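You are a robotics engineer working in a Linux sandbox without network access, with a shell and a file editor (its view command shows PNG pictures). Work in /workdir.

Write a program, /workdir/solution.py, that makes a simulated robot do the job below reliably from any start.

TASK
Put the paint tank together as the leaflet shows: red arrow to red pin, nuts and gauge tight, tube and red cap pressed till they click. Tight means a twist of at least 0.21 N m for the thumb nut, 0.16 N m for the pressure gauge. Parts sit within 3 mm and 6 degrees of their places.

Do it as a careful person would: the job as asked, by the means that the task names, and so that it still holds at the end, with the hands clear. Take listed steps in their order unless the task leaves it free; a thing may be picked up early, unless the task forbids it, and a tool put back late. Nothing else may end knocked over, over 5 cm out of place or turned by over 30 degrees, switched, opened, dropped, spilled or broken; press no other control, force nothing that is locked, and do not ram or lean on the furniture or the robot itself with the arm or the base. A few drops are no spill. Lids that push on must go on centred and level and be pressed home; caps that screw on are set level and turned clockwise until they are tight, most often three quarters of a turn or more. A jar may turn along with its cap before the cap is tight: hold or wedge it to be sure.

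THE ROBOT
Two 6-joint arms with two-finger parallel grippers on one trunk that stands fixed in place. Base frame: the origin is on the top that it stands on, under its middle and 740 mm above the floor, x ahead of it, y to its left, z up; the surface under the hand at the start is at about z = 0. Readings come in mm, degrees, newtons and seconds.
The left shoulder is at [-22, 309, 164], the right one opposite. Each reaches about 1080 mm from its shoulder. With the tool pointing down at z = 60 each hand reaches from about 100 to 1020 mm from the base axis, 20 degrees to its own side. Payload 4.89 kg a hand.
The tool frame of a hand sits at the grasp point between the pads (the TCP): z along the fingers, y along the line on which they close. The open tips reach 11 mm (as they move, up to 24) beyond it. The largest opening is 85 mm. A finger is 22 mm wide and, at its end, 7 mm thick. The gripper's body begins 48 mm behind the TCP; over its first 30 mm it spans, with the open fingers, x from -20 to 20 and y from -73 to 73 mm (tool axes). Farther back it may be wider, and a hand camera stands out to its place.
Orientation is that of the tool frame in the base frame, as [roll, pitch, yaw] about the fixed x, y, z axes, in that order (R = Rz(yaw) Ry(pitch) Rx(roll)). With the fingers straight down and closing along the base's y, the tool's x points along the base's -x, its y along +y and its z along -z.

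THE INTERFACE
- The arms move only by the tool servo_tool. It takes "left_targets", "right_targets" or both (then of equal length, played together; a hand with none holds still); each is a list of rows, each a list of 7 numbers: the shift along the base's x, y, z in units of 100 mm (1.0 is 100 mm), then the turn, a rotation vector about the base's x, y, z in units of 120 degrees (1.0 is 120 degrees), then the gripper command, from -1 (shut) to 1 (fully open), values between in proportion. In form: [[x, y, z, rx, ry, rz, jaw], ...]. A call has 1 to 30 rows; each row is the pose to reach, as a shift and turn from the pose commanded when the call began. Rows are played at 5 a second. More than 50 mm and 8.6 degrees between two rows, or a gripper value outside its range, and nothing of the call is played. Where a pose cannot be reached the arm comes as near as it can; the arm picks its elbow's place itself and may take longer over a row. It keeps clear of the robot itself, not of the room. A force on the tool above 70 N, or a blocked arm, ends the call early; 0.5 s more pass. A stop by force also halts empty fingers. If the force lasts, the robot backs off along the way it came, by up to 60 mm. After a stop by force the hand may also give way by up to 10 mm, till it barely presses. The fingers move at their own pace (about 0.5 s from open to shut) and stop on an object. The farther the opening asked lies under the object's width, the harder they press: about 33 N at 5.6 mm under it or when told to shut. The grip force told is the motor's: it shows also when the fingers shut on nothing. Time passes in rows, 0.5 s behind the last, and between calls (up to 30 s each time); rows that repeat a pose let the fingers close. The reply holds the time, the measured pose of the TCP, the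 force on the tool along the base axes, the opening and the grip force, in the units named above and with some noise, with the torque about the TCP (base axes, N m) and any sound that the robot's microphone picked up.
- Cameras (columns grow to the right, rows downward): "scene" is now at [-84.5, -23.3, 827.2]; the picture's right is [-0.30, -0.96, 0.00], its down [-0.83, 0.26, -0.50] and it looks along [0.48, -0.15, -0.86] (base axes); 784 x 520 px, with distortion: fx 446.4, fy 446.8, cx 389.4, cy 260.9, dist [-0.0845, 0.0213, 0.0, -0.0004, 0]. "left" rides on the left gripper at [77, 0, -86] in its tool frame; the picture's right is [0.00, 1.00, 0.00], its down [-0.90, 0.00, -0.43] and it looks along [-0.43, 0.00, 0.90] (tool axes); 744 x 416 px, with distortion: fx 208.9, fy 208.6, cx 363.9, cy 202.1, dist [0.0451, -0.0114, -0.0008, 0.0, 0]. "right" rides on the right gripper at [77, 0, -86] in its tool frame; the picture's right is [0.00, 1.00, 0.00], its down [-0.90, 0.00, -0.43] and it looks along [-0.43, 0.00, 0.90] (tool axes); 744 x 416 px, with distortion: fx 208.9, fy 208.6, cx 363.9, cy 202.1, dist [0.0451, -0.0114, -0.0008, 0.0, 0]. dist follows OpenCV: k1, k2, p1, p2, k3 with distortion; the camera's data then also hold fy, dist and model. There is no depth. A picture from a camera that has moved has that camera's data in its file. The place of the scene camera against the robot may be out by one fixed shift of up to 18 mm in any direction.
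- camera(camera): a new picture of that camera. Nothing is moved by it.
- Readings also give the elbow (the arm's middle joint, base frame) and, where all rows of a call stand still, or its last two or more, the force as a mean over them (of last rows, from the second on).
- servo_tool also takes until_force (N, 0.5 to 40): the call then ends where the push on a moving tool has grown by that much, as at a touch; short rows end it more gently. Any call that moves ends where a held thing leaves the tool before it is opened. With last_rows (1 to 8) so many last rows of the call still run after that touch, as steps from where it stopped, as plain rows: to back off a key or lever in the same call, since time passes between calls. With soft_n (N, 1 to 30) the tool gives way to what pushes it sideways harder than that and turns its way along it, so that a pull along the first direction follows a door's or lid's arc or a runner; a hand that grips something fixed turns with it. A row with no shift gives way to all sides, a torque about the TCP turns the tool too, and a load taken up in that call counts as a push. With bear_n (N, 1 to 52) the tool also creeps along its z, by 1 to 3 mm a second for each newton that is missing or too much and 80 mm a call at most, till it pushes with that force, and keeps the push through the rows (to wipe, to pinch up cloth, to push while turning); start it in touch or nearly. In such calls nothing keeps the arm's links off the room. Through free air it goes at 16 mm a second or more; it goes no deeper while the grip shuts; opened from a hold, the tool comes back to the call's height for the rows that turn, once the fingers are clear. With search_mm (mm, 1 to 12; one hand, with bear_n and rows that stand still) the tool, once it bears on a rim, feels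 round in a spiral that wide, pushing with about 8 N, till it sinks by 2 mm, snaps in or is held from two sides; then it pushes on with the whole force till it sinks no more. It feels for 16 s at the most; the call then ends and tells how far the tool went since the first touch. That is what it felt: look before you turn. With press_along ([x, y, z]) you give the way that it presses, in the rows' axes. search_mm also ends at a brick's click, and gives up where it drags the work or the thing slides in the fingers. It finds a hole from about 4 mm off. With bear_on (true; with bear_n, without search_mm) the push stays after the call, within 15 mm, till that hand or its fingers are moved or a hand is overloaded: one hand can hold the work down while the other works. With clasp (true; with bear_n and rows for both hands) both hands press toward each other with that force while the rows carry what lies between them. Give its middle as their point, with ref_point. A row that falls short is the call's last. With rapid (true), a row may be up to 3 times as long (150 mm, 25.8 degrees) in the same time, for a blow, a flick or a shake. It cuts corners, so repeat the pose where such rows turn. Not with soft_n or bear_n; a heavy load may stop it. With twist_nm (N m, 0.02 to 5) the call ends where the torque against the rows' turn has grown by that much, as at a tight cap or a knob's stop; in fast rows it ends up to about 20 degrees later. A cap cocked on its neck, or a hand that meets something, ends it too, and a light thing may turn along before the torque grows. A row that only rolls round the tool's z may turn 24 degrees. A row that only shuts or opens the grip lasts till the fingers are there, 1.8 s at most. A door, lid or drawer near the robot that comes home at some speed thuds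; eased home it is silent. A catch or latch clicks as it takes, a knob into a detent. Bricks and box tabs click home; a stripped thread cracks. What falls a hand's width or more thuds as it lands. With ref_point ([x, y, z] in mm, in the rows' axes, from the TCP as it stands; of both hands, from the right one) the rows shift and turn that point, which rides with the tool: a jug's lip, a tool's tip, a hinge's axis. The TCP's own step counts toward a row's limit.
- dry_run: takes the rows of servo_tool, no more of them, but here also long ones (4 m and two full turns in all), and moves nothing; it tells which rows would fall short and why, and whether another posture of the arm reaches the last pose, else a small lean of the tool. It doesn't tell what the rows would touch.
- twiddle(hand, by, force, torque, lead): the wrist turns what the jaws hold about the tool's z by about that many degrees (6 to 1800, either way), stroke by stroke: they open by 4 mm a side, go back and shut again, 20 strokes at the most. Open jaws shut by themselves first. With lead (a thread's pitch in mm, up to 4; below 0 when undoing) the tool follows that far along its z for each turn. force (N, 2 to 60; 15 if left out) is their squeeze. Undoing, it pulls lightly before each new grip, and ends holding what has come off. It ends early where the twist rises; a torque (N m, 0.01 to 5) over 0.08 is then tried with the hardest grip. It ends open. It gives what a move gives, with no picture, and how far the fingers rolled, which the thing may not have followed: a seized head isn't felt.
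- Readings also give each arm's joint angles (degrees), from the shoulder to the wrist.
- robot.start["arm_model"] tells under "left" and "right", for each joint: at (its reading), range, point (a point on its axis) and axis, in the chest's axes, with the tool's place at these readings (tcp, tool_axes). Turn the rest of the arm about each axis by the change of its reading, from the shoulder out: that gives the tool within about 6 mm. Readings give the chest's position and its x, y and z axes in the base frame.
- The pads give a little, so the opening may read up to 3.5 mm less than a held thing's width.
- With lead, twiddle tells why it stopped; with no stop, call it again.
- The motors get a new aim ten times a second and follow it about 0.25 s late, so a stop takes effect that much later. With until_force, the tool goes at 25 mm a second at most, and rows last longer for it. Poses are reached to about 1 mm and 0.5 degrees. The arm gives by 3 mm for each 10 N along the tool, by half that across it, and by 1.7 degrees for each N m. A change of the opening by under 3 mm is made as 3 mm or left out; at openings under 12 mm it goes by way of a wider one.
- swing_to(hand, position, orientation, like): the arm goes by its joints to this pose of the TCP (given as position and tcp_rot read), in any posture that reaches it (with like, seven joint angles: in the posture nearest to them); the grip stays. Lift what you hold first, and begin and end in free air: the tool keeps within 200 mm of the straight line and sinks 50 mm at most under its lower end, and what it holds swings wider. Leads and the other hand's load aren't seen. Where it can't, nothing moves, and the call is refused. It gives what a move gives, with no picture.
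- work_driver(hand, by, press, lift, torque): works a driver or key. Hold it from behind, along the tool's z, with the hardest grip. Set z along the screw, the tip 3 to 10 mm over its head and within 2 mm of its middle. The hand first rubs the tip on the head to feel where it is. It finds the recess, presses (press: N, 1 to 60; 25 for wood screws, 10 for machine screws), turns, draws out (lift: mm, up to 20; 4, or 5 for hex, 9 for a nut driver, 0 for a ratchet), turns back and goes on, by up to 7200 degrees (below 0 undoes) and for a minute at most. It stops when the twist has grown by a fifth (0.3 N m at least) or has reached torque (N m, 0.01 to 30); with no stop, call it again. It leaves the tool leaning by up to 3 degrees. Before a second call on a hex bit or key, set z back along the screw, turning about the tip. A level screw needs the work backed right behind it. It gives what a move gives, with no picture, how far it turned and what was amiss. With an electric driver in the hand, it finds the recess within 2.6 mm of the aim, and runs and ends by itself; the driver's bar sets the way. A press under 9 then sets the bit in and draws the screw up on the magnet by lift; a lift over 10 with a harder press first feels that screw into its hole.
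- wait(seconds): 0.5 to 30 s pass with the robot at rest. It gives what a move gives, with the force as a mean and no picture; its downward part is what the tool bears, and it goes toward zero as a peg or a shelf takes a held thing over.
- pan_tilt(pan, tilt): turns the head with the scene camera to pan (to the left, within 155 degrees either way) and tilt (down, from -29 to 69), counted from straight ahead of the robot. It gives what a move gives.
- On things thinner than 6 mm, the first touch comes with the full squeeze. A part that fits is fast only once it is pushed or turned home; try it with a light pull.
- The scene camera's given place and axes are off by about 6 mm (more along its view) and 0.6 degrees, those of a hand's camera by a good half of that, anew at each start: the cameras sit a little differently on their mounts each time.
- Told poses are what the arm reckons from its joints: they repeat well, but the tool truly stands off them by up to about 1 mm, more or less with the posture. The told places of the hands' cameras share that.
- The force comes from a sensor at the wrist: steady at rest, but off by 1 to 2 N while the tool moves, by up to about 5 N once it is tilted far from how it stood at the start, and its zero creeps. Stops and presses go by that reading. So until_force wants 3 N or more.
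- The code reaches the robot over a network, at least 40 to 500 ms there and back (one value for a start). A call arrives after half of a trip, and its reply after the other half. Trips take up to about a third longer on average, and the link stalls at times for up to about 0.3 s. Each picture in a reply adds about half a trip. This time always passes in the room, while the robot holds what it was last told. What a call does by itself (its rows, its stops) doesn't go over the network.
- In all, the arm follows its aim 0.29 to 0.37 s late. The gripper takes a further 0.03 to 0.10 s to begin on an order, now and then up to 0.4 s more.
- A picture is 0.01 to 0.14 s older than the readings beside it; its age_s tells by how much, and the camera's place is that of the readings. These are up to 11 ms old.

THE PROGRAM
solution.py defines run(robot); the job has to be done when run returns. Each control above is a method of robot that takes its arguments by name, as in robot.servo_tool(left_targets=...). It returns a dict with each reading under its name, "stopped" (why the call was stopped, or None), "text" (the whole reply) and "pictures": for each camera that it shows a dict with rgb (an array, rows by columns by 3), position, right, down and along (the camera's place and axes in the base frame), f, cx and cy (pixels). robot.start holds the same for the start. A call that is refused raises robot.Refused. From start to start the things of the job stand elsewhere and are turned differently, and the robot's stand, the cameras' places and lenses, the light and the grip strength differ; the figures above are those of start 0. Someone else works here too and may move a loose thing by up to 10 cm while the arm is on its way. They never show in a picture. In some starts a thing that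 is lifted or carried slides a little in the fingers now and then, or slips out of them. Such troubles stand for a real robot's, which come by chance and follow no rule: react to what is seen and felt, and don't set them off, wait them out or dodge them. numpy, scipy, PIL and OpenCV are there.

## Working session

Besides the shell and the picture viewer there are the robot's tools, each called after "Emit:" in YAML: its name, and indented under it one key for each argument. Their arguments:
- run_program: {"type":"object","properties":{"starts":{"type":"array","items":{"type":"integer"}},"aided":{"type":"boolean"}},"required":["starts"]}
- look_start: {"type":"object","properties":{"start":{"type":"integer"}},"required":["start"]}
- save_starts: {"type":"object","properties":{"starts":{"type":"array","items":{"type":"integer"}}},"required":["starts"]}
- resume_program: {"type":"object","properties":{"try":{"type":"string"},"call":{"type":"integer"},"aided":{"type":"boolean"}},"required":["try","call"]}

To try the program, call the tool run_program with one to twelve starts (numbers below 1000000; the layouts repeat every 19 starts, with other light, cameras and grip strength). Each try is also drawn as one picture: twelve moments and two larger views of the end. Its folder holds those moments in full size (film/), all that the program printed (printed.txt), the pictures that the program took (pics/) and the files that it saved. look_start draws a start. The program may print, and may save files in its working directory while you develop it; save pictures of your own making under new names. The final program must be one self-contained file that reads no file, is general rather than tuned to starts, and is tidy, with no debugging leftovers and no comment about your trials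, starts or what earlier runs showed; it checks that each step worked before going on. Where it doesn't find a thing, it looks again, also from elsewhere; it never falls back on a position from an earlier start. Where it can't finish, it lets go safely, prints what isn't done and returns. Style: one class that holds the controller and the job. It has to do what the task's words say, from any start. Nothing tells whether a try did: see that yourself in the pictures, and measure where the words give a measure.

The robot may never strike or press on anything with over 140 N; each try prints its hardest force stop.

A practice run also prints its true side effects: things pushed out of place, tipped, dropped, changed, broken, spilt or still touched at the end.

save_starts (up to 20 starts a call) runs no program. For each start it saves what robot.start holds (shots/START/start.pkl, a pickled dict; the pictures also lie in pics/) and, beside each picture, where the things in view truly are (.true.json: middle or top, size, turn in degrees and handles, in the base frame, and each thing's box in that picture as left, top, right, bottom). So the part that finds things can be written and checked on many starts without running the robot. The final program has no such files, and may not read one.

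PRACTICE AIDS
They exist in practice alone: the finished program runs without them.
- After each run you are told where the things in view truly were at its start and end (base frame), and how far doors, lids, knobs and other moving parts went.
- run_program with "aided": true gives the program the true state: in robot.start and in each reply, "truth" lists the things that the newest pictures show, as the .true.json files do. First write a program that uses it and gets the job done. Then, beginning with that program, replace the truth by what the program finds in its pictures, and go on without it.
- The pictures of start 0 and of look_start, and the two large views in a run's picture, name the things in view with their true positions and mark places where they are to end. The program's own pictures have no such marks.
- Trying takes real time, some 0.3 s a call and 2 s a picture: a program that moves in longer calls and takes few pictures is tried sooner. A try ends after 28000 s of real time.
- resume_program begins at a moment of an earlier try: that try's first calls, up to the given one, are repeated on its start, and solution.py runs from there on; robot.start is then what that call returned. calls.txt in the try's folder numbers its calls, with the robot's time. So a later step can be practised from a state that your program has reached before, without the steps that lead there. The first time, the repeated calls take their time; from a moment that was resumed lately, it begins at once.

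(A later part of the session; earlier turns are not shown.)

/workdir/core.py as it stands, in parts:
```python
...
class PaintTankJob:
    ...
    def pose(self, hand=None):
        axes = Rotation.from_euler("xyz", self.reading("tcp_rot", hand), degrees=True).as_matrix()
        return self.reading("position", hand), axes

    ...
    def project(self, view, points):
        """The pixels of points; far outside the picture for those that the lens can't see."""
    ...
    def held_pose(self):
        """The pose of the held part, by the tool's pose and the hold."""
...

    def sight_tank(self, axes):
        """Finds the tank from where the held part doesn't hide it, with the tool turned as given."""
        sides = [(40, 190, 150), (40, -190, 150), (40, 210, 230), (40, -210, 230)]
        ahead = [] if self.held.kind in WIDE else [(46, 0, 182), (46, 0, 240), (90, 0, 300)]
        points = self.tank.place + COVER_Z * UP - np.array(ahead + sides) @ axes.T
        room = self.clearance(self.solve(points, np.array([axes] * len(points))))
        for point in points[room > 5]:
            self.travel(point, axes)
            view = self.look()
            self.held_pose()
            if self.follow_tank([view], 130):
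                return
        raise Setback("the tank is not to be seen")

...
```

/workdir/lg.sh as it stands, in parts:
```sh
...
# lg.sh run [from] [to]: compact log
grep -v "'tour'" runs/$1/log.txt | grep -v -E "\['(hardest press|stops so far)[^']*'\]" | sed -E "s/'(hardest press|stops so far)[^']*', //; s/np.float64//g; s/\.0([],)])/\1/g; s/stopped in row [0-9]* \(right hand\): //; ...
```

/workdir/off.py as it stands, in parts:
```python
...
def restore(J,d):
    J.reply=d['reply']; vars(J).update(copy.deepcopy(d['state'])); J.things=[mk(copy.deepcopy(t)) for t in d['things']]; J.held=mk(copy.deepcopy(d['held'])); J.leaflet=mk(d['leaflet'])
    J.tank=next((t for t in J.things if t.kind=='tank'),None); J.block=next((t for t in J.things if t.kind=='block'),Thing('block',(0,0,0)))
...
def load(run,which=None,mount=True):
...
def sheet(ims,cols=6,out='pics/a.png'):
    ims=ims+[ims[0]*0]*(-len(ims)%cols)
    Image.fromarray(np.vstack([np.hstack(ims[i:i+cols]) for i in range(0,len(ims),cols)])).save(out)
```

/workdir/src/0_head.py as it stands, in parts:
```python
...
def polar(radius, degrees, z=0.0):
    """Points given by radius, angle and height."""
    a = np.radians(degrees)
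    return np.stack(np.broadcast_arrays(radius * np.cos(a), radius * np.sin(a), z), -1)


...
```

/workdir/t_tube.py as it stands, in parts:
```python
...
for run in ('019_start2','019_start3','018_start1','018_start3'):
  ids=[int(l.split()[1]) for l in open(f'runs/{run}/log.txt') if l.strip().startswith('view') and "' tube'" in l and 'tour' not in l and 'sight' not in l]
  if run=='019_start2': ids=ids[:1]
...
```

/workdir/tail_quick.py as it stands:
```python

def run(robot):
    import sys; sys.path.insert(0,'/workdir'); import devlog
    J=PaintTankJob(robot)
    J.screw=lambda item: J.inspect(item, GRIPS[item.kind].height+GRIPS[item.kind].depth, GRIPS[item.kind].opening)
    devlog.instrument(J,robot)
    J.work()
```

Emit:
run_program:
  starts: [4,5,13,15,16,8]
  aided: true

```text
start 4: the program ran to its end; ended at 768 s after 438 calls; force stops 1, the hardest at 112 N; side effects: none; picture: runs/020_start4/film.png
truly, at the start (base frame, mm): tank liner middle [433.0, -350.0, 51.0], turned -67.0 degrees; rubber gasket middle [233.0, -414.0, 4.0], turned -111.0 degrees; tank cover middle [409.0, 109.0, 20.0], turned -89.0 degrees; thumb nut middle [471.0, -94.0, 8.0], turned 103.0 degrees; thumb nut middle [499.0, -180.0, 8.0], turned -101.0 degrees; thumb nut middle [121.0, -38.0, 8.0], turned 123.0 degrees; thumb nut middle [229.0, 143.0, 8.0], turned -159.0 degrees; pressure gauge middle [396.0, -476.0, 49.0], turned -87.0 degrees; pickup tube middle [466.0, -472.0, 77.0], turned -87.0 degrees; regulator cap middle [428.0, -538.0, 10.0], turned -105.0 degrees; fitting block middle [431.0, -474.0, 20.0], turned -87.0 degrees; paint tank middle [328.0, -145.0, 71.0], turned -90.0 degrees; leaflet middle [638.0, -162.0, 133.0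], turned -88.0 degrees
truly, at the end (base frame, mm): tank liner middle [326.0, -148.0, 63.0], turned 28.0 degrees; rubber gasket middle [328.0, -146.0, 116.0], turned -53.0 degrees; tank cover middle [327.0, -148.0, 140.0], turned -90.0 degrees; thumb nut middle [271.0, -91.0, 141.0], turned -32.0 degrees; thumb nut middle [383.0, -90.0, 141.0], turned -114.0 degrees; thumb nut middle [383.0, -202.0, 141.0], turned 20.0 degrees; thumb nut middle [271.0, -202.0, 141.0], turned 146.0 degrees; pressure gauge middle [327.0, -195.0, 161.0], turned -170.0 degrees; pickup tube middle [326.0, -148.0, 97.0], turned -107.0 degrees; regulator cap middle [326.0, -101.0, 158.0], turned 45.0 degrees; mangled spike middle [438.0, 460.0, 46.0], turned -90.0 degrees; mangled spike middle [258.0, 460.0, 46.0], turned -90.0 degrees; short shutter middle [348.0, 600.0, 67.0], turned -90.0 degrees; paint tank middle [327.0, -146.0, 71.0], turned -90.0 degrees
setback: the fingers missed the gasket
setback: the fingers missed the gasket
setback: the fingers missed the gasket
setback: the fingers missed the gasket
not done: []

start 5: the program ran to its end; ended at 1162 s after 893 calls; force stops 0; side effects: tank knob is still touched; picture: runs/020_start5/film.png
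truly, at the start (base frame, mm): tank liner middle [444.0, -519.0, 51.0], turned -103.0 degrees; rubber gasket middle [103.0, -569.0, 4.0], turned -169.0 degrees; tank cover middle [424.0, -117.0, 20.0], turned -98.0 degrees; thumb nut middle [148.0, -133.0, 8.0], turned 166.0 degrees; thumb nut middle [230.0, 60.0, 8.0], turned -87.0 degrees; thumb nut middle [280.0, -130.0, 8.0], turned -26.0 degrees; thumb nut middle [469.0, -306.0, 8.0], turned -168.0 degrees; pressure gauge middle [354.0, -637.0, 49.0], turned -96.0 degrees; pickup tube middle [424.0, -645.0, 77.0], turned -96.0 degrees; regulator cap middle [606.0, -640.0, 10.0], turned 177.0 degrees; leaflet middle [642.0, -345.0, 133.0], turned -90.0 degrees; fitting block middle [389.0, -641.0, 20.0], turned -96.0 degrees; paint tank middle [328.0, -345.0, 71.0], turned -90.0 degrees; red scrap tray middle [378.0, 85.0, 14.0], turned -90.0 degrees; mangled spike middle [438.0, 260.0, 46.0], turned -90.0 degrees
truly, at the end (base frame, mm): tank liner middle [328.0, -345.0, 63.0], turned -79.0 degrees; tank cover middle [328.0, -348.0, 144.0], turned -92.0 degrees; thumb nut middle [382.0, -405.0, 141.0], turned 96.0 degrees; thumb nut middle [386.0, -293.0, 141.0], turned -143.0 degrees; thumb nut middle [270.0, -401.0, 141.0], turned -93.0 degrees; thumb nut middle [274.0, -289.0, 141.0], turned -50.0 degrees; pressure gauge middle [326.0, -396.0, 162.0], turned 146.0 degrees; pickup tube middle [328.0, -346.0, 101.0], turned -38.0 degrees; regulator cap middle [390.0, -290.0, 431.0], turned -120.0 degrees; short shutter middle [348.0, 400.0, 67.0], turned -90.0 degrees; paint tank middle [328.0, -347.0, 71.0], turned -92.0 degrees; mangled spike middle [438.0, 260.0, 46.0], turned -90.0 degrees; leaflet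 middle [642.0, 400.0, 133.0], turned -90.0 degrees; mangled spike middle [258.0, 260.0, 46.0], turned -90.0 degrees; leaflet middle [642.0, -345.0, 133.0], turned -90.0 degrees
setback: the arm fell short of its pose
setback: the nut has left the fingers
setback: the gauge is not to be seen in its seat
setback: the cap doesn't go into its seat
setback: the cap doesn't go into its seat
setback: the cap doesn't go into its seat
setback: the cap doesn't go into its seat
setback: the cap doesn't go into its seat
not done: [('cap', (47.1, -90))]

start 13: the program ran to its end; ended at 1088 s after 874 calls; force stops 0; side effects: tank tube is still touched; picture: runs/020_start13/film.png
truly, at the start (base frame, mm): tank liner middle [447.0, -539.0, 51.0], turned -89.0 degrees; rubber gasket middle [287.0, -530.0, 4.0], turned -95.0 degrees; tank cover middle [425.0, -128.0, 20.0], turned -91.0 degrees; thumb nut middle [201.0, -188.0, 8.0], turned -179.0 degrees; thumb nut middle [77.0, -106.0, 8.0], turned 167.0 degrees; thumb nut middle [192.0, -411.0, 8.0], turned -142.0 degrees; thumb nut middle [257.0, -106.0, 8.0], turned -26.0 degrees; pressure gauge middle [338.0, -686.0, 49.0], turned -71.0 degrees; pickup tube middle [404.0, -664.0, 77.0], turned -71.0 degrees; paint tank middle [328.0, -345.0, 71.0], turned -90.0 degrees; red scrap tray middle [378.0, 85.0, 14.0], turned -90.0 degrees; leaflet middle [645.0, -388.0, 133.0], turned -89.0 degrees; fitting block middle [371.0, -675.0, 20.0], turned -71.0 degrees; mangled spike middle [438.0, 260.0, 46.0], turned -90.0 degrees; mangled spike middle [258.0, 260.0, 46.0], turned -90.0 degrees
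truly, at the end (base frame, mm): tank liner middle [328.0, -346.0, 63.0], turned -60.0 degrees; rubber gasket middle [329.0, -347.0, 116.0], turned 16.0 degrees; tank cover middle [330.0, -347.0, 140.0], turned -88.0 degrees; thumb nut middle [383.0, -289.0, 141.0], turned 155.0 degrees; thumb nut middle [387.0, -401.0, 141.0], turned 60.0 degrees; thumb nut middle [271.0, -293.0, 141.0], turned 30.0 degrees; thumb nut middle [275.0, -405.0, 141.0], turned -92.0 degrees; pressure gauge middle [332.0, -394.0, 161.0], turned -143.0 degrees; pickup tube middle [395.0, -290.0, 382.0], turned -89.0 degrees; regulator cap middle [111.0, -614.0, 10.0], turned -97.0 degrees; short shutter middle [348.0, 400.0, 67.0], turned -90.0 degrees; paint tank middle [329.0, -347.0, 71.0], turned -88.0 degrees; mangled spike middle [438.0, 260.0, 46.0], turned -90.0 degrees; leaflet middle [642.0, 400.0, 133.0], turned -90.0 degrees; mangled spike middle [258.0, 260.0, 46.0], turned -90.0 degrees
setback: the gasket has left the fingers
setback: the fingers missed the nut
setback: the fingers missed the nut
setback: the arm was stopped: stopped in row 16 (right hand): the arm was blocked (upper arm on something outside); the commanded pose is now the measured one
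setback: the tube doesn't go into its seat
setback: the tube doesn't go into its seat
setback: the tube doesn't go into its seat
setback: the tube doesn't go into its seat
setback: the tube doesn't go into its seat
not done: [('tube', (0, 0)), ('cap', (47.1, -90))]

start 15: the program ran to its end; ended at 499 s after 291 calls; force stops 0; side effects: none; picture: runs/020_start15/film.png
truly, at the start (base frame, mm): tank liner middle [466.0, -648.0, 51.0], turned -79.0 degrees; rubber gasket middle [189.0, -640.0, 4.0], turned -104.0 degrees; tank cover middle [379.0, -203.0, 20.0], turned -94.0 degrees; thumb nut middle [454.0, -482.0, 8.0], turned -61.0 degrees; thumb nut middle [132.0, -222.0, 8.0], turned 131.0 degrees; thumb nut middle [202.0, -482.0, 8.0], turned -46.0 degrees; thumb nut middle [176.0, -301.0, 8.0], turned 3.0 degrees; pressure gauge middle [368.0, -776.0, 49.0], turned -106.0 degrees; pickup tube middle [435.0, -795.0, 77.0], turned -106.0 degrees; regulator cap middle [605.0, -786.0, 10.0], turned 155.0 degrees; red scrap tray middle [378.0, -15.0, 14.0], turned -90.0 degrees; leaflet middle [644.0, -435.0, 133.0], turned -90.0 degrees; mangled spike middle [438.0, 160.0, 46.0], turned -90.0 degrees; mangled spike middle [258.0, 160.0, 46.0], turned -90.0 degrees; paint tank middle [328.0, -445.0, 71.0], turned -90.0 degrees; short shutter middle [348.0, 300.0, 67.0], turned -90.0 degrees
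truly, at the end (base frame, mm): tank liner middle [329.0, -443.0, 63.0], turned -64.0 degrees; rubber gasket middle [328.0, -445.0, 116.0], turned -119.0 degrees; tank cover middle [329.0, -444.0, 140.0], turned -90.0 degrees; thumb nut middle [384.0, -388.0, 141.0], turned 101.0 degrees; thumb nut middle [132.0, -222.0, 8.0], turned 131.0 degrees; thumb nut middle [385.0, -500.0, 141.0], turned -27.0 degrees; thumb nut middle [273.0, -501.0, 141.0], turned -103.0 degrees; pressure gauge middle [368.0, -776.0, 49.0], turned -106.0 degrees; pickup tube middle [435.0, -795.0, 77.0], turned -106.0 degrees; regulator cap middle [605.0, -786.0, 10.0], turned 155.0 degrees; short shutter middle [348.0, 300.0, 67.0], turned -90.0 degrees; paint tank middle [328.0, -444.0, 71.0], turned -90.0 degrees
setback: no nut is to be seen
setback: no nut is to be seen
setback: no nut is to be seen
setback: no nut is to be seen
setback: no nut is to be seen
not done: [('nut', (79.0, 315.0)), ('gauge', (47.1, 90)), ('tube', (0, 0)), ('cap', (47.1, -90))]

start 16: the program ran to its end; ended at 417 s after 215 calls; force stops 0; side effects: none; picture: runs/020_start16/film.png
truly, at the start (base frame, mm): tank liner middle [454.0, -326.0, 51.0], turned -84.0 degrees; rubber gasket middle [213.0, -342.0, 4.0], turned -87.0 degrees; tank cover middle [411.0, 78.0, 20.0], turned -81.0 degrees; thumb nut middle [481.0, -145.0, 8.0], turned -82.0 degrees; thumb nut middle [273.0, 88.0, 8.0], turned -15.0 degrees; thumb nut middle [149.0, 150.0, 8.0], turned 51.0 degrees; thumb nut middle [177.0, -134.0, 8.0], turned 75.0 degrees; pressure gauge middle [406.0, -470.0, 49.0], turned -89.0 degrees; pickup tube middle [476.0, -469.0, 77.0], turned -89.0 degrees; regulator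 cap middle [632.0, -478.0, 10.0], turned 174.0 degrees; leaflet middle [641.0, -178.0, 133.0], turned -90.0 degrees; paint tank middle [328.0, -145.0, 71.0], turned -90.0 degrees; fitting block middle [441.0, -470.0, 20.0], turned -89.0 degrees
truly, at the end (base frame, mm): tank liner middle [328.0, -146.0, 63.0], turned -12.0 degrees; rubber gasket middle [340.0, -142.0, 133.0], turned -130.0 degrees; tank cover middle [411.0, 78.0, 20.0], turned -81.0 degrees; thumb nut middle [481.0, -145.0, 8.0], turned -82.0 degrees; thumb nut middle [273.0, 88.0, 8.0], turned -15.0 degrees; thumb nut middle [149.0, 150.0, 8.0], turned 51.0 degrees; thumb nut middle [177.0, -134.0, 8.0], turned 75.0 degrees; pressure gauge middle [406.0, -470.0, 49.0], turned -89.0 degrees; pickup tube middle [476.0, -469.0, 77.0], turned -89.0 degrees; regulator cap middle [632.0, -478.0, 10.0], turned 174.0 degrees; mangled spike middle [438.0, 460.0, 46.0], turned -90.0 degrees; mangled spike middle [258.0, 460.0, 46.0], turned -90.0 degrees; short shutter middle [348.0, 600.0, 67.0], turned -90.0 degrees; paint tank middle [328.0, -145.0, 71.0], turned -90.0 degrees
setback: the fingers missed the gasket
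setback: the fingers missed the gasket
setback: the fingers missed the gasket
setback: the gasket is not to be seen in its seat
setback: no gasket is to be seen
not done: [('gasket', (0, 0)), ('cover', (0, 0)), ('nut', (79.0, 45.0)), ('nut', (79.0, 225.0)), ('nut', (79.0, 135.0)), ('nut', (79.0, 315.0)), ('gauge', (47.1, 90)), ('tube', (0, 0)), ('cap', (47.1, -90))]

start 8: the program ran to its end; ended at 503 s after 324 calls; force stops 0; side effects: none; picture: runs/020_start8/film.png
truly, at the start (base frame, mm): tank liner middle [455.0, -535.0, 51.0], turned -92.0 degrees; rubber gasket middle [172.0, -647.0, 4.0], turned -64.0 degrees; tank cover middle [427.0, -113.0, 20.0], turned -83.0 degrees; thumb nut middle [204.0, -138.0, 8.0], turned 146.0 degrees; thumb nut middle [222.0, -214.0, 8.0], turned 4.0 degrees; thumb nut middle [158.0, -63.0, 8.0], turned -82.0 degrees; thumb nut middle [286.0, -211.0, 8.0], turned -156.0 degrees; pressure gauge middle [458.0, -636.0, 49.0], turned -94.0 degrees; pickup tube middle [528.0, -641.0, 77.0], turned -94.0 degrees; regulator cap middle [499.0, -401.0, 10.0], turned -146.0 degrees; paint tank middle [328.0, -345.0, 71.0], turned -90.0 degrees; fitting block middle [493.0, -638.0, 20.0], turned -94.0 degrees; red scrap tray middle [378.0, 85.0, 14.0], turned -90.0 degrees; leaflet middle [642.0, -345.0, 133.0], turned -90.0 degrees
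truly, at the end (base frame, mm): tank liner middle [327.0, -343.0, 63.0], turned -62.0 degrees; rubber gasket middle [329.0, -344.0, 116.0], turned -78.0 degrees; tank cover middle [329.0, -344.0, 140.0], turned -90.0 degrees; thumb nut middle [272.0, -400.0, 141.0], turned 73.0 degrees; thumb nut middle [384.0, -401.0, 141.0], turned -33.0 degrees; thumb nut middle [384.0, -289.0, 141.0], turned -120.0 degrees; thumb nut middle [272.0, -289.0, 141.0], turned -114.0 degrees; pressure gauge middle [328.0, -391.0, 161.0], turned -70.0 degrees; pickup tube middle [329.0, -344.0, 97.0], turned -116.0 degrees; regulator cap middle [329.0, -297.0, 158.0], turned -122.0 degrees; short shutter middle [348.0, 400.0, 67.0], turned -90.0 degrees; paint tank middle [328.0, -345.0, 71.0], turned -90.0 degrees; mangled spike middle [438.0, 260.0, 46.0], turned -90.0 degrees; leaflet middle [642.0, 400.0, 133.0], turned -90.0 degrees; mangled spike middle [258.0, 260.0, 46.0], turned -90.0 degrees; leaflet middle [642.0, -345.0, 133.0], turned -90.0 degrees
setback: the nut has left the fingers
not done: []
```

```bash
cd /workdir
python brief.py 020_start4 020_start5 020_start13 020_start15 020_start16 020_start8 | cut -c1-330
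```

```text
== 020_start4

liner c28 lean-0 w4.4 R(-0.7 -2.5 -0.7) foot31.5 z12.3 off [-0.1 -2.3]
gasket c53 <limit at 112 c60> !!(the fingers missed the gasket)
gasket c89 !!(the fingers missed the gasket)
gasket c125 !!(the fingers missed the gasket)
gasket c161 !!(the fingers missed the gasket)
gasket c197 lean-15 w10.4 R(-0.3 0.3 -4.1 3.0 1.6) foot117.5 z112.1 off [ 0.4 -0.1]
cover c221 lean0 w24.0. foot121. z120. off [-0. -0.]
nut c246 lean-10 w26.8 R(0.0 -0.0 5.5). R(0.0 -0.1 -1.5). foot136.7 z133.3 off [ 0.2 -0.2]
nut c276 lean-0 w26.8 R(-0.0 0.0 2.9). foot133.8 z133.2 off [0.1 0.4]
nut c299 lean-0 w27.6. foot134. z133.9 off [ 0.2 -0.1]
nut c323 lean-0 w27.2. foot134. z132.8 off [0. 0.2]
gauge c348 lean-20 w41.6. foot142.5 z141.2 off [0.1 0.1]
tube c371 lean-25 w18.0 R(-0.1 0.0 -5.4). foot35.4 z25.1 off [-0. 0.1]. <heard: snap c401>
cap c402 lean35 w27.2.. foot150.1 z147.9 off [-0. 0.1]. <heard: snap c436>
== 020_start5

liner c28 R(1.8 0.7 0.0) lean-0 w3.5 foot29.7 z12.2 off [-0. 0.8]
gasket c53 !!(the arm fell short of its pose)
gasket c84 R(2.8 1.6 0.0) lean-55 w10.7 foot119.1 z106.8 off [-3.6 4.5]
cover c108 lean0 w24.1. R(0.2 -0.1 0.6 2.8 -0.4).... foot125.1 [no cover] z123.6 off [ 0. -0.4]
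nut c152 lean-0 w28.1. foot133.8 [no cover] z131.4 off [-0.1 -1.7]
nut c176 lean0 w26.7. foot133.3 [no cover] z131.9 off [-0. -1.3]
nut c200 lean0 w27.5. foot134.1 [no cover] z130.8 off [-0.1 -1.9]
nut c224 lean-0 w26.7 <heard: thud c235> !!(the nut has left the fingers)
nut c264 lean10 w27.3 [no cover]. foot133.9 [no cover] z128.4 off [-0.1 0.4]
gauge c291 lean-25 w41.5 [no cover]. foot143.1 [no cover] !!(the gauge is not to be seen in its seat) !!(the gauge is not to be seen in its seat) [no cover] z142.6 off [-0.9 -5.7]
tube c350 lean-10 w17.7 foot32.3 z26.3 off [ 0. -4.]. <heard: snap c381>
cap c382 lean5 w27.5............................. !!("the cap doesnt go into its seat")...................................... !!("the cap doesnt go into its seat")................................. !!("the cap doesnt go into its seat")............................... !!("the cap doesnt go into its seat")...........................
== 020_start13

liner c28 lean-0 w4.7 foot31.1 z12.4 off [-0.5 0.4]
gasket c53 !!(the gasket has left the fingers)
gasket c92 lean0 w10.8 R(-2.1 0.9 0.8) foot119. z112.6 off [-0.2 0.2]
cover c116 lean0 w24.1 R(0.5 -0.2 1.3). foot121.1 z120.1 off [-0. 0.]
nut c140 lean-0 w28.1. foot133.5 z132.5 off [-0.1 -0.2]
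nut c163 lean0 w27.7. foot132.3 z133.3 off [0. 0.7]
nut c186 lean-0 w28.1. foot133.1 z132.9 off [0.1 0.1]
nut c209 !!(the fingers missed the nut)
nut c247 !!(the fingers missed the nut)
nut c284 lean-70 w26.6. foot132.8 z131.5 off [0.1 0.6]
gauge c309 <arm leant c311> !!(the arm was stopped: stopped in row 16 (righ <arm leant c312> <arm leant c313> <arm leant c314> <arm leant c315>
gauge c340 <arm leant c342> <arm leant c343> <arm leant c345> <arm leant c346> <arm leant c347> <arm leant c348> <arm leant c350> lean-20 w41.8 <arm leant c351> R(0.0 0.0 -1.7). foot140.4 z142. off [-0. 0.1]
tube c363 lean-10 w18.0. R(-0.1 0.0 1.5). R(0.1 -0.0 -2.0)... R(-0.0 0.0 -2.3). R(-0.1 0.0 3.0)..... R(-0.0 0.0 -2.3). R(0.1 -0.0 3.4). R(-0.0 0.0 -2.8). R(-0.1 0.0 2.4)... R(0.1 -0.0 -1.7). R(-0.0 0.0 2.7). !!("the tube doesnt go into its seat") R(0.2 0.0 -4.7).. R(-0.0 -0.0 1.4).. R(0.1 0.0 -3.2).. R(0.1 0.0 1.3). R(0.2 0.0 1.
== 020_start15

liner c28 R(0.7 2.1 0.0) lean-0 w5.3 foot30.4 z11.3 off [1.6 1.6]
gasket c53 R(0.3 1.6 0.0) lean-20 w9.9 foot118.9 z111.5 off [-0.7 0.2]
cover c77 lean0 w23.9. foot120.5 z119.4 off [-0. -0.1]
nut c101 lean-20 w28.1. foot133.6 z132.2 off [-0. -1.5]
nut c125 lean10 w27.6. foot133.5 z132.9 off [ 0. -0.4]
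nut c150 lean-65 w27.6. foot133.5 z132.2 off [ 0. -0.9]
== 020_start16

liner c28 lean-0 w5.0 foot31.4 z12.1 off [ 0.4 -0.7]
gasket c53 !!(the fingers missed the gasket)
gasket c89 !!(the fingers missed the gasket)
gasket c125 !!(the fingers missed the gasket)
gasket c161 lean-10 w10.1. foot118.9 !!(the gasket is not to be seen in its seat)
== 020_start8

liner c28 lean0 w5.3 R(0.6 -0.4 -1.3) foot30.5 z12.1 off [-0.2 1.6]
gasket c53 lean-51 w10.1 R(2.6 0.4 0.1) foot119. z112.2 off [0.3 0.2]
cover c77 lean0 w24.0. foot120.6 z119.6 off [-0. -0.1]
nut c101 lean0 w26.9 R(-0.0 -0.0 2.3). foot133.6 z132.6 off [-0.1 -0.5]
nut c124 !!(the nut has left the fingers)
nut c163 lean0 w27.6. foot134.1 z131.9 off [0. 0.7]
nut c187 lean-0 w27.6. foot133.8 z132.6 off [0.1 0.1]
nut c210 lean5 w27.1. foot134.1 z130.8 off [-0. -0.]
gauge c234 lean0 w41.5. foot141.6 z141.7 off [ 0.1 -0.1]
tube c257 lean0 w18.0 foot31.7 z25.2 off [-0. -0.3]. <heard: snap c289>
cap c290 lean-0 w28.1. foot149.3 z147.4 off [0. 0.1]. <heard: snap c322>
```

```bash
cd /workdir; grep -n -A7 "^pick \['gasket'" runs/020_start4/log.txt | grep -v tour | cut -c1-260 | head -24; sed -n '54,63p' runs/020_start4/calls.txt | cut -c1-200;  grep -n -A4 "^pick \['gasket'" runs/020_start16/log.txt | grep -v tour | cut -c1-200 | head -12
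```

```text
30:pick ['gasket', (0, 0)] call 53 t 104
31-      view 16 call 57 ['install', 'pick'] [('asket', [233.0, -414.0], 0.0, -111.0, 0), (' tank', [328.0, -145.0], 0.0, -90.0, 0)]
32-   locate gasket True [ 233.1 -414.9    0. ] 0.0
33-      call 59 servo_tool 114.3 [288.3, -382.4, 31.2] F [-0.9, 0.4, 0.5] w 30.4 ["right hand out of reach, approached as far as the arm can: row 8 (row 8: the arm would meet the robot's body; short by 4.0 mm and 0.0 degrees)"]
34-      call 60 servo_tool 115.5 [289.0, -382.8, 32.7] F [-0.1, 0.8, 4.8] w 0.0 ['stopped in row 1 (right hand): the force on the tool passed its limit at 112 N (the readings are from after the stop)']
35-   !! pick Setback('the fingers missed the gasket')
36-recover [] call 60 t 116
--
47:pick ['gasket', (0, 0)] call 89 t 162
48-      view 25 call 93 ['install', 'pick'] [('asket', [231.0, -413.0], 0.0, -111.0, 0), (' tank', [328.0, -145.0], 0.0, -90.0, 0)]
49-   locate gasket True [ 230.4 -414.5    0. ] 0.0
50-      call 95 servo_tool 182.9 [289.0, -441.3, 32.8] F [-0.2, 0.2, 0.2] w 29.6 ["right hand out of reach, approached as far as the arm can: row 8 (row 8: the arm would meet the robot's body; short by 5.0 mm and 0.0 degrees)"]
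51-   !! pick Setback('the fingers missed the gasket')
52-recover [] call 96 t 184
--
63:pick ['gasket', (0, 0)] call 125 t 232
64-      view 34 call 129 ['install', 'pick'] [('asket', [231.0, -414.0], 0.0, -111.0, 0), (' tank', [328.0, -145.0], 0.0, -90.0, 0)]
65-   locate gasket True [ 231.8 -414.4    0. ] 0.0
66-      call 131 servo_tool 254.3 [296.1, -412.1, 35.2] F [-0.2, 0.4, 0.0] w 30.4 ["right hand out of reach, approached as far as the arm can: row 8 (row 8: the arm would meet the robot's body; short by 8.0 mm and 0.0 degrees)"]
67-   !! pick Setback('the fingers missed the gasket')
68-recover [] call 132 t 255
--
79:pick ['gasket', (0, 0)] call 161 t 302
80-      view 43 call 165 ['install', 'pick'] [('asket', [231.0, -414.0], 0.0, -111.0, 0), (' tank', [328.0, -145.0], 0.0, -90.0, 0)]
54 106.0 s servo_tool
55 109.2 s servo_tool
56 110.4 s wait
57 110.6 s camera
58 112.0 s servo_tool
59 114.3 s servo_tool
60 115.5 s servo_tool
61 117.0 s servo_tool
62 118.6 s servo_tool
63 120.2 s servo_tool
30:pick ['gasket', (0, 0)] call 53 t 106
31-      view 16 call 57 ['install', 'pick'] [('asket', [213.0, -342.0], 0.0, -87.0, 0), (' tank', [328.0, -145.0], 0.0, -90.0, 0)]
32-   locate gasket True [ 214.  -341.1    0. ] 0.0
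33-      call 59 servo_tool 116.4 [266.8, -305.0, 32.4] F [0.6, -0.9, 0.0] w 29.5 ["right hand out of reach, approached as far as the arm can: row 8 (row 8: the arm would meet the robot's body; short 
34-   !! pick Setback('the fingers missed the gasket')
--
46:pick ['gasket', (0, 0)] call 89 t 164
47-      view 25 call 93 ['install', 'pick'] [('asket', [211.0, -343.0], 0.0, -87.0, 0), (' tank', [328.0, -145.0], 0.0, -90.0, 0)]
48-   locate gasket True [ 211.6 -343.3    0. ] 0.0
49-      call 95 servo_tool 185.0 [271.5, -366.0, 31.3] F [0.8, -1.4, -0.2] w 30.2 ["right hand out of reach, approached as far as the arm can: row 8 (row 8: the arm would meet the robot's body; short
50-   !! pick Setback('the fingers missed the gasket')
--
```

```bash
cd /workdir; awk '/^pick ..gasket/{c++} c==2' runs/020_start5/log.txt | head -14 | cut -c1-210; grep -A8 "call 53 t" runs/020_start5/log.txt | head -4| cut -c1-330; awk '/^pick ..gasket/{c++} c==4' runs/020_start16/log.txt | head -16 | cut -c1-210; python - <<'E'
from off import *
import re
ims=[]
for run,k in (('020_start5',2),('020_start16',4)):
    L=open(f'runs/{run}/log.txt').read().split("pick ['gasket'")[k].split('recover')[0].split("pick ['cover")[0]
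    ids=[int(x) for x in re.findall(r'view (\d+)',L)]
    J,V=load('runs/'+run,ids)
    ims+=[cv2.putText((255*(v.rgb[:400,120:620]/255.)**.8).astype(np.uint8),str(v.n),(5,20),0,.7,(0,255,0),2) for v in V if 'sight_tank' not in v.d['who']]
sheet(ims,4)
E
```

```text
pick ['gasket', (0, 0)] call 84 t 155
      view 24 call 88 ['install', 'pick'] [('asket', [103.0, -569.0], 0.0, -169.0, 0), (' tank', [328.0, -345.0], 0.0, -90.0, 0)]
   locate gasket True [ 103.5 -569.8    0. ] 0.0
      view 25 call 93 ['pick', 'regard'] [('asket', [106.0, -568.0], 0.0, -171.0, 0), (' tank', [328.0, -345.0], 0.0, -90.0, 0)]
   regard [ 103.5 -569.8   -0. ] -> [ 2.8  1.6  0.   0.   0.5 -0.1]
   hold lean -55 w 10.7 [-50.6  -3.4 155.  133.1 142.8 -67.4]
      view 26 call 97 ['bring', 'sight_tank'] [('asket', [495.0, -285.0], 127.0, -125.0, 8), (' tank', [328.0, -345.0], 0.0, -90.0, 0)]
   locate tank True [ 329.7 -344.8    0. ] -175.4
insert [(0, 0), np.float64(-24.18865345202954)] call 98 t 190
      view 27 call 100 ['check_slide', 'regard'] [('asket', [327.0, -353.0], 144.0, -125.0, 8), (' tank', [328.0, -345.0], 0.0, -90.0, 0)]
   regard [ 329.2 -345.1  166.5] -> [ 0.1  0.  -0.2  0.   0.   0. ]
   foot [ 329.4 -344.9  119.1  -24.1   -0.2    0. ] [-0.9  0.5  1.7]
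inspect ['gasket', np.float64(88.0), 85.0] call 105 t 201
      view 28 call 108 ['do_step', 'inspect'] [('asket', [326.0, -352.0], 111.0, -125.0, 3), (' tank', [328.0, -345.0], 0.0, -90.0, 0)]
pick ['gasket', (0, 0)] call 53 t 102
      call 55 servo_tool 109.1 [151.0, -510.9, 88.5] F [0.8, 0.3, -2.1] w 29.9 ["right hand out of reach, approached as far as the arm can: row 9 (row 9: the arm would meet the robot's body; short by 28.0 mm and 0.0 degrees)"]
   !! pick Setback('the arm fell short of its pose')
recover [] call 55 t 109
pick ['gasket', (0, 0)] call 161 t 307
      view 43 call 165 ['install', 'pick'] [('asket', [217.0, -334.0], 0.0, -97.0, 0), (' tank', [328.0, -145.0], 0.0, -90.0, 0)]
   locate gasket True [ 217.4 -333.4    0. ] 0.0
      view 44 call 170 ['pick', 'regard'] [('asket', [225.0, -328.0], 0.0, -105.0, 0), (' tank', [328.0, -145.0], 0.0, -90.0, 0)]
   regard [ 217.4 -333.4    0. ] -> [ 0.   0.  -0.   0.   0.1 -0.1]
   hold lean -10 w 10.1 [-18.3 -34.7 153.7 113.5  98.2 -56.3]
      view 45 call 174 ['bring', 'sight_tank'] [('asket', [430.0, -248.0], 228.0, -130.0, 0), (' tank', [328.0, -145.0], 0.0, -90.0, 0)]
   locate tank True [ 328.5 -143.8    0. ] -179.8
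insert [(0, 0), np.float64(-76.00745884543684)] call 175 t 341
      view 46 call 177 ['check_slide', 'regard'] [('asket', [338.0, -142.0], 164.0, -130.0, 1), (' tank', [328.0, -145.0], 0.0, -90.0, 0)]
   regard [ 327.2 -144.   165.9] -> [ 0.3 -0.2 -0.2  0.   0.   0. ]
      call 179 servo_tool 348.3 [349.3, -205.1, 150.2] F [0.8, -1.7, -0.2] w 10.1 ['stopped in row 16 (right hand): TOUCH']
   foot [ 329.9 -143.5  118.9  -76.4   -0.1    0.2] [ 0.8 -1.7 -0.2]
inspect ['gasket', np.float64(88.0), 85.0] call 182 t 353
      view 47 call 185 ['do_step', 'inspect'] [('asket', [340.0, -142.0], 116.0, -130.0, 10), (' tank', [328.0, -145.0], 0.0, -90.0, 0)]
   locate tank True [ 328.5 -143.8    0. ] 179.7
```

View /workdir/pics/a.png

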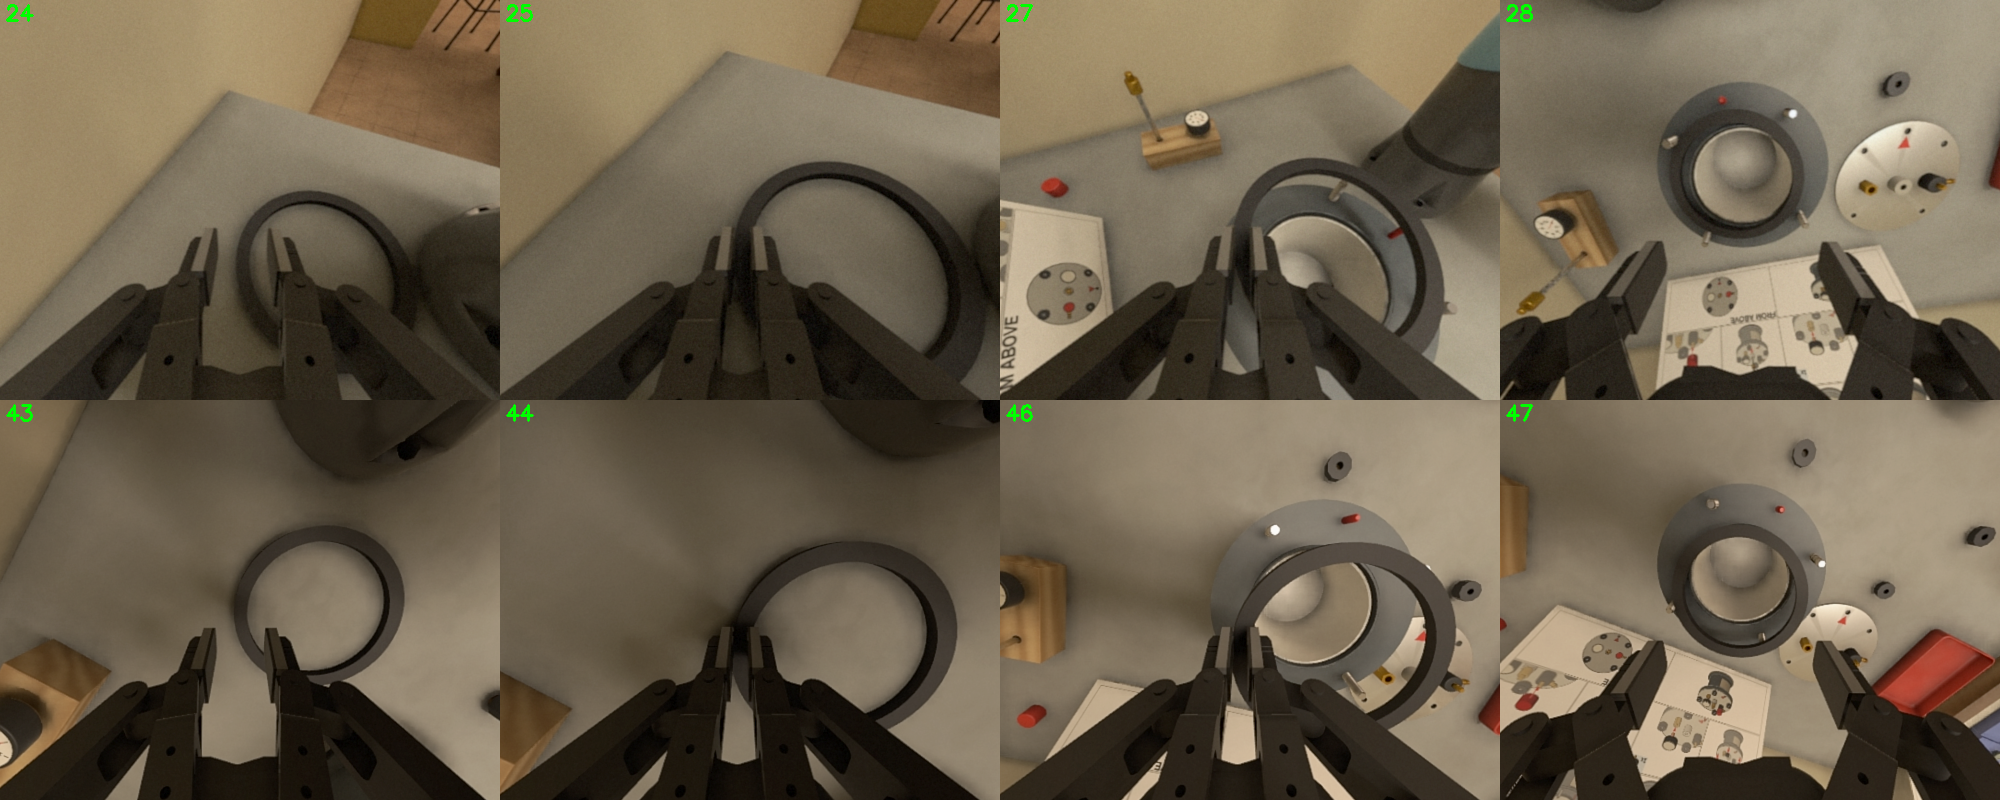

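```bash
cd /workdir; awk '/^pick ..gauge/{c++} c>=1' runs/020_start13/log.txt | grep -v tour | head -52 | sed -E "s/np.float64//g; s/\.0([],)])/\1/g; s/stopped in row [0-9]* \(right hand\): //; s/servo_tool //; s/'//g; s/  */ /g" | cut -c1-230 | awk 'NR<=6 || (NR>=11 && NR<=14) || NR>=31'; python - <<'E'
from off import *
import re
L=open('runs/020_start13/log.txt').read().split("pick ['tube'")[1]
ids=[int(x) for x in re.findall(r'view (\d+)',L)][:8]
J,V=load('runs/020_start13',ids)
sheet([cv2.putText(cv2.resize((255*(v.rgb[130:330,270:470]/255.)**.8).astype(np.uint8),None,fx=2.3,fy=2.3,interpolation=cv2.INTER_CUBIC),str(v.n),(5,20),0,.7,(0,255,0),2) for v in V],4)
E
```

```text
pick [gauge, (47.1, 90)] call 309 t 516
 call 311 524.0 [336.7, -674.5, 122.8] F [2.4, -2, -3.1] w 57.6 [the right upper arm leant on something, up to 65 N, the arm was blocked (upper arm on something outside)]
 !! pick Setback(the arm was stopped: the arm was blocked (upper arm on something outside); the commanded pose is now the measured one)
recover [] call 311 t 524
 call 312 525.1 [336.8, -674.4, 123] F [2.9, -1.8, -3.7] w 69.5 [the right upper arm leant on something, up to 23 N]
 call 313 526.0 [336.8, -674.4, 122.9] F [2.7, -1.8, -3.9] w 69.5 [the right upper arm leant on something, up to 22 N]
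pick [gauge, (47.1, 90)] call 340 t 568
 call 342 581.9 [340.5, -684.3, 117.8] F [1, -0.4, -1.8] w 58.3 [the right upper arm leant on something, up to 22 N]
 call 343 wait 582.9 [340.6, -684.2, 117.8] F [1.2, -0.2, -1.8] w 58.3 [the right upper arm leant on something, up to 16 N]
 view 82 call 344 [install, pick] [(gauge, [338, -686], 30, -71, 0), ( tank, [329, -346], 0, -89, 0)]
 foot [ 332.2 -394.5 140.4 -112.4 0. 0.3] [-0.2 -0.5 1.3]
screw [gauge] call 360 t 604
inspect [gauge, 41, 58] call 360 t 604
 view 86 call 363 [<lambda>, inspect] [(gauge, [332, -394], 142, -143, 0), ( tank, [329, -347], 0, -88, 0)]
 locate cover True [ 330.3 -347.2 120. ] -178.2
 inspect [ 331.7 -394.2 142. -178.2 0. 0. ] off [-0. 0.1]
pick [tube, (0, 0)] call 363 t 606
 view 87 call 367 [install, pick] [( tube, [408, -664], 3, -72, 5), ( tank, [329, -347], 0, -88, 0)]
 locate tube True [ 413.1 -663.5 4. ] 0.0
 view 88 call 372 [pick, regard] [( tube, [408, -664], 3, -72, 5), ( tank, [329, -347], 0, -88, 0)]
 regard [ 413.1 -663.4 4. ] -> [ 0.6 0.2 -0. 0. 0. 0. ]
 hold lean -10 w 18.0 [-47.2 -3.4 115.5 107.7 99.1 -64.8]
 view 89 call 376 [bring, sight_tank] [( tube, [352, -280], 148, -18, 4), ( tank, [329, -347], 0, -88, 0)]
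 locate cover True [ 331. -347.2 120. ] -178.2
insert [(0, 0), (-18.239598456614544)] call 377 t 625
 view 90 call 379 [check_slide, regard] [( tube, [328, -352], 171, -18, 4), ( tank, [329, -347], 0, -88, 0)]
 regard [ 330.6 -346.9 171.7] -> [ 0.2 -0.1 0.3 0. -0. 0. ]
 call 381 629.7 [331.6, -346.2, 288.4] F [0.3, -0.7, -0.6] w 18.0 [TOUCH]
 view 91 call 384 [check_slide, regard] [( tube, [328, -352], 151, -18, 5), ( tank, [329, -347], 0, -88, 0)]
 regard [ 330.6 -348. 151.8] -> [-0.1 0. 1.5 0. 0. -0. ]
 call 386 634.0 [332.9, -345.7, 288.3] F [0.4, -0.5, -0.2] w 18.0 [TOUCH]
 view 92 call 389 [check_slide, regard] [( tube, [330, -352], 149, -18, 4), ( tank, [329, -347], 0, -88, 0)]
```

View /workdir/pics/a.png

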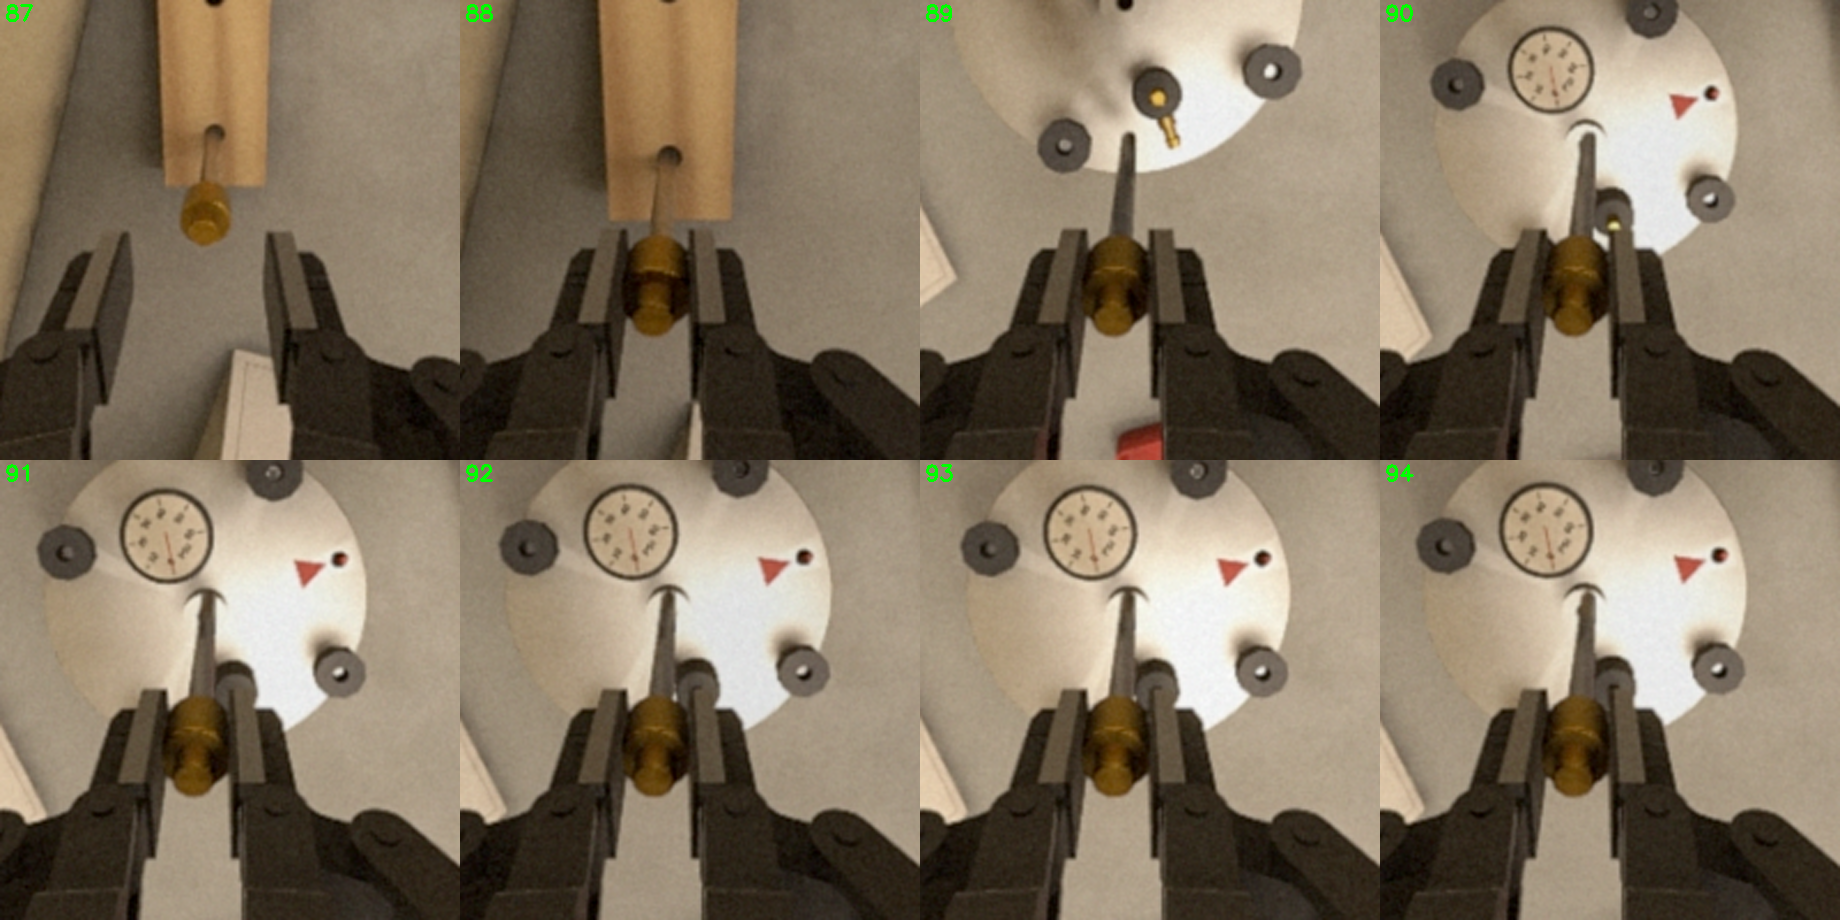

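```bash
cd /workdir; python - <<'E'
from off import *
import re
ims=[]
for run in ('020_start13','020_start8','020_start5','020_start4'):
    L=open(f'runs/{run}/log.txt').read().split("pick ['tube'")[1].split("press")[0]
    ids=[int(x) for x in re.findall(r'view (\d+)',L)][1:4]
    if run=='020_start13': ids+=[105,120,150]
    J,V=load('runs/'+run,ids)
    for v in V:
        restore(J,v.d); p,R=J.pose()
        if v.d['who'][-3]=='pick': tip=J.held.place
        else: tip=J.held_pose()[:3]
        c=J.project(v,tip).round().astype(int)
        im=cv2.resize((255*(v.rgb[c[1]-20:c[1]+50,c[0]-25:c[0]+25]/255.)**.8).astype(np.uint8),None,fx=6,fy=6,interpolation=cv2.INTER_CUBIC)
        u=(J.project(v,tip+polar(3.5,np.arange(0,360,45)))-c+(25,20)+.5)*6
        for q in u: cv2.circle(im,tuple(q.astype(int).tolist()),1,(0,255,0),-1)
        ims.append(cv2.putText(im,run[9:]+':'+str(v.n),(5,20),0,.6,(0,255,0),2))
sheet(ims,6)
E
```

```text
(no output)
```

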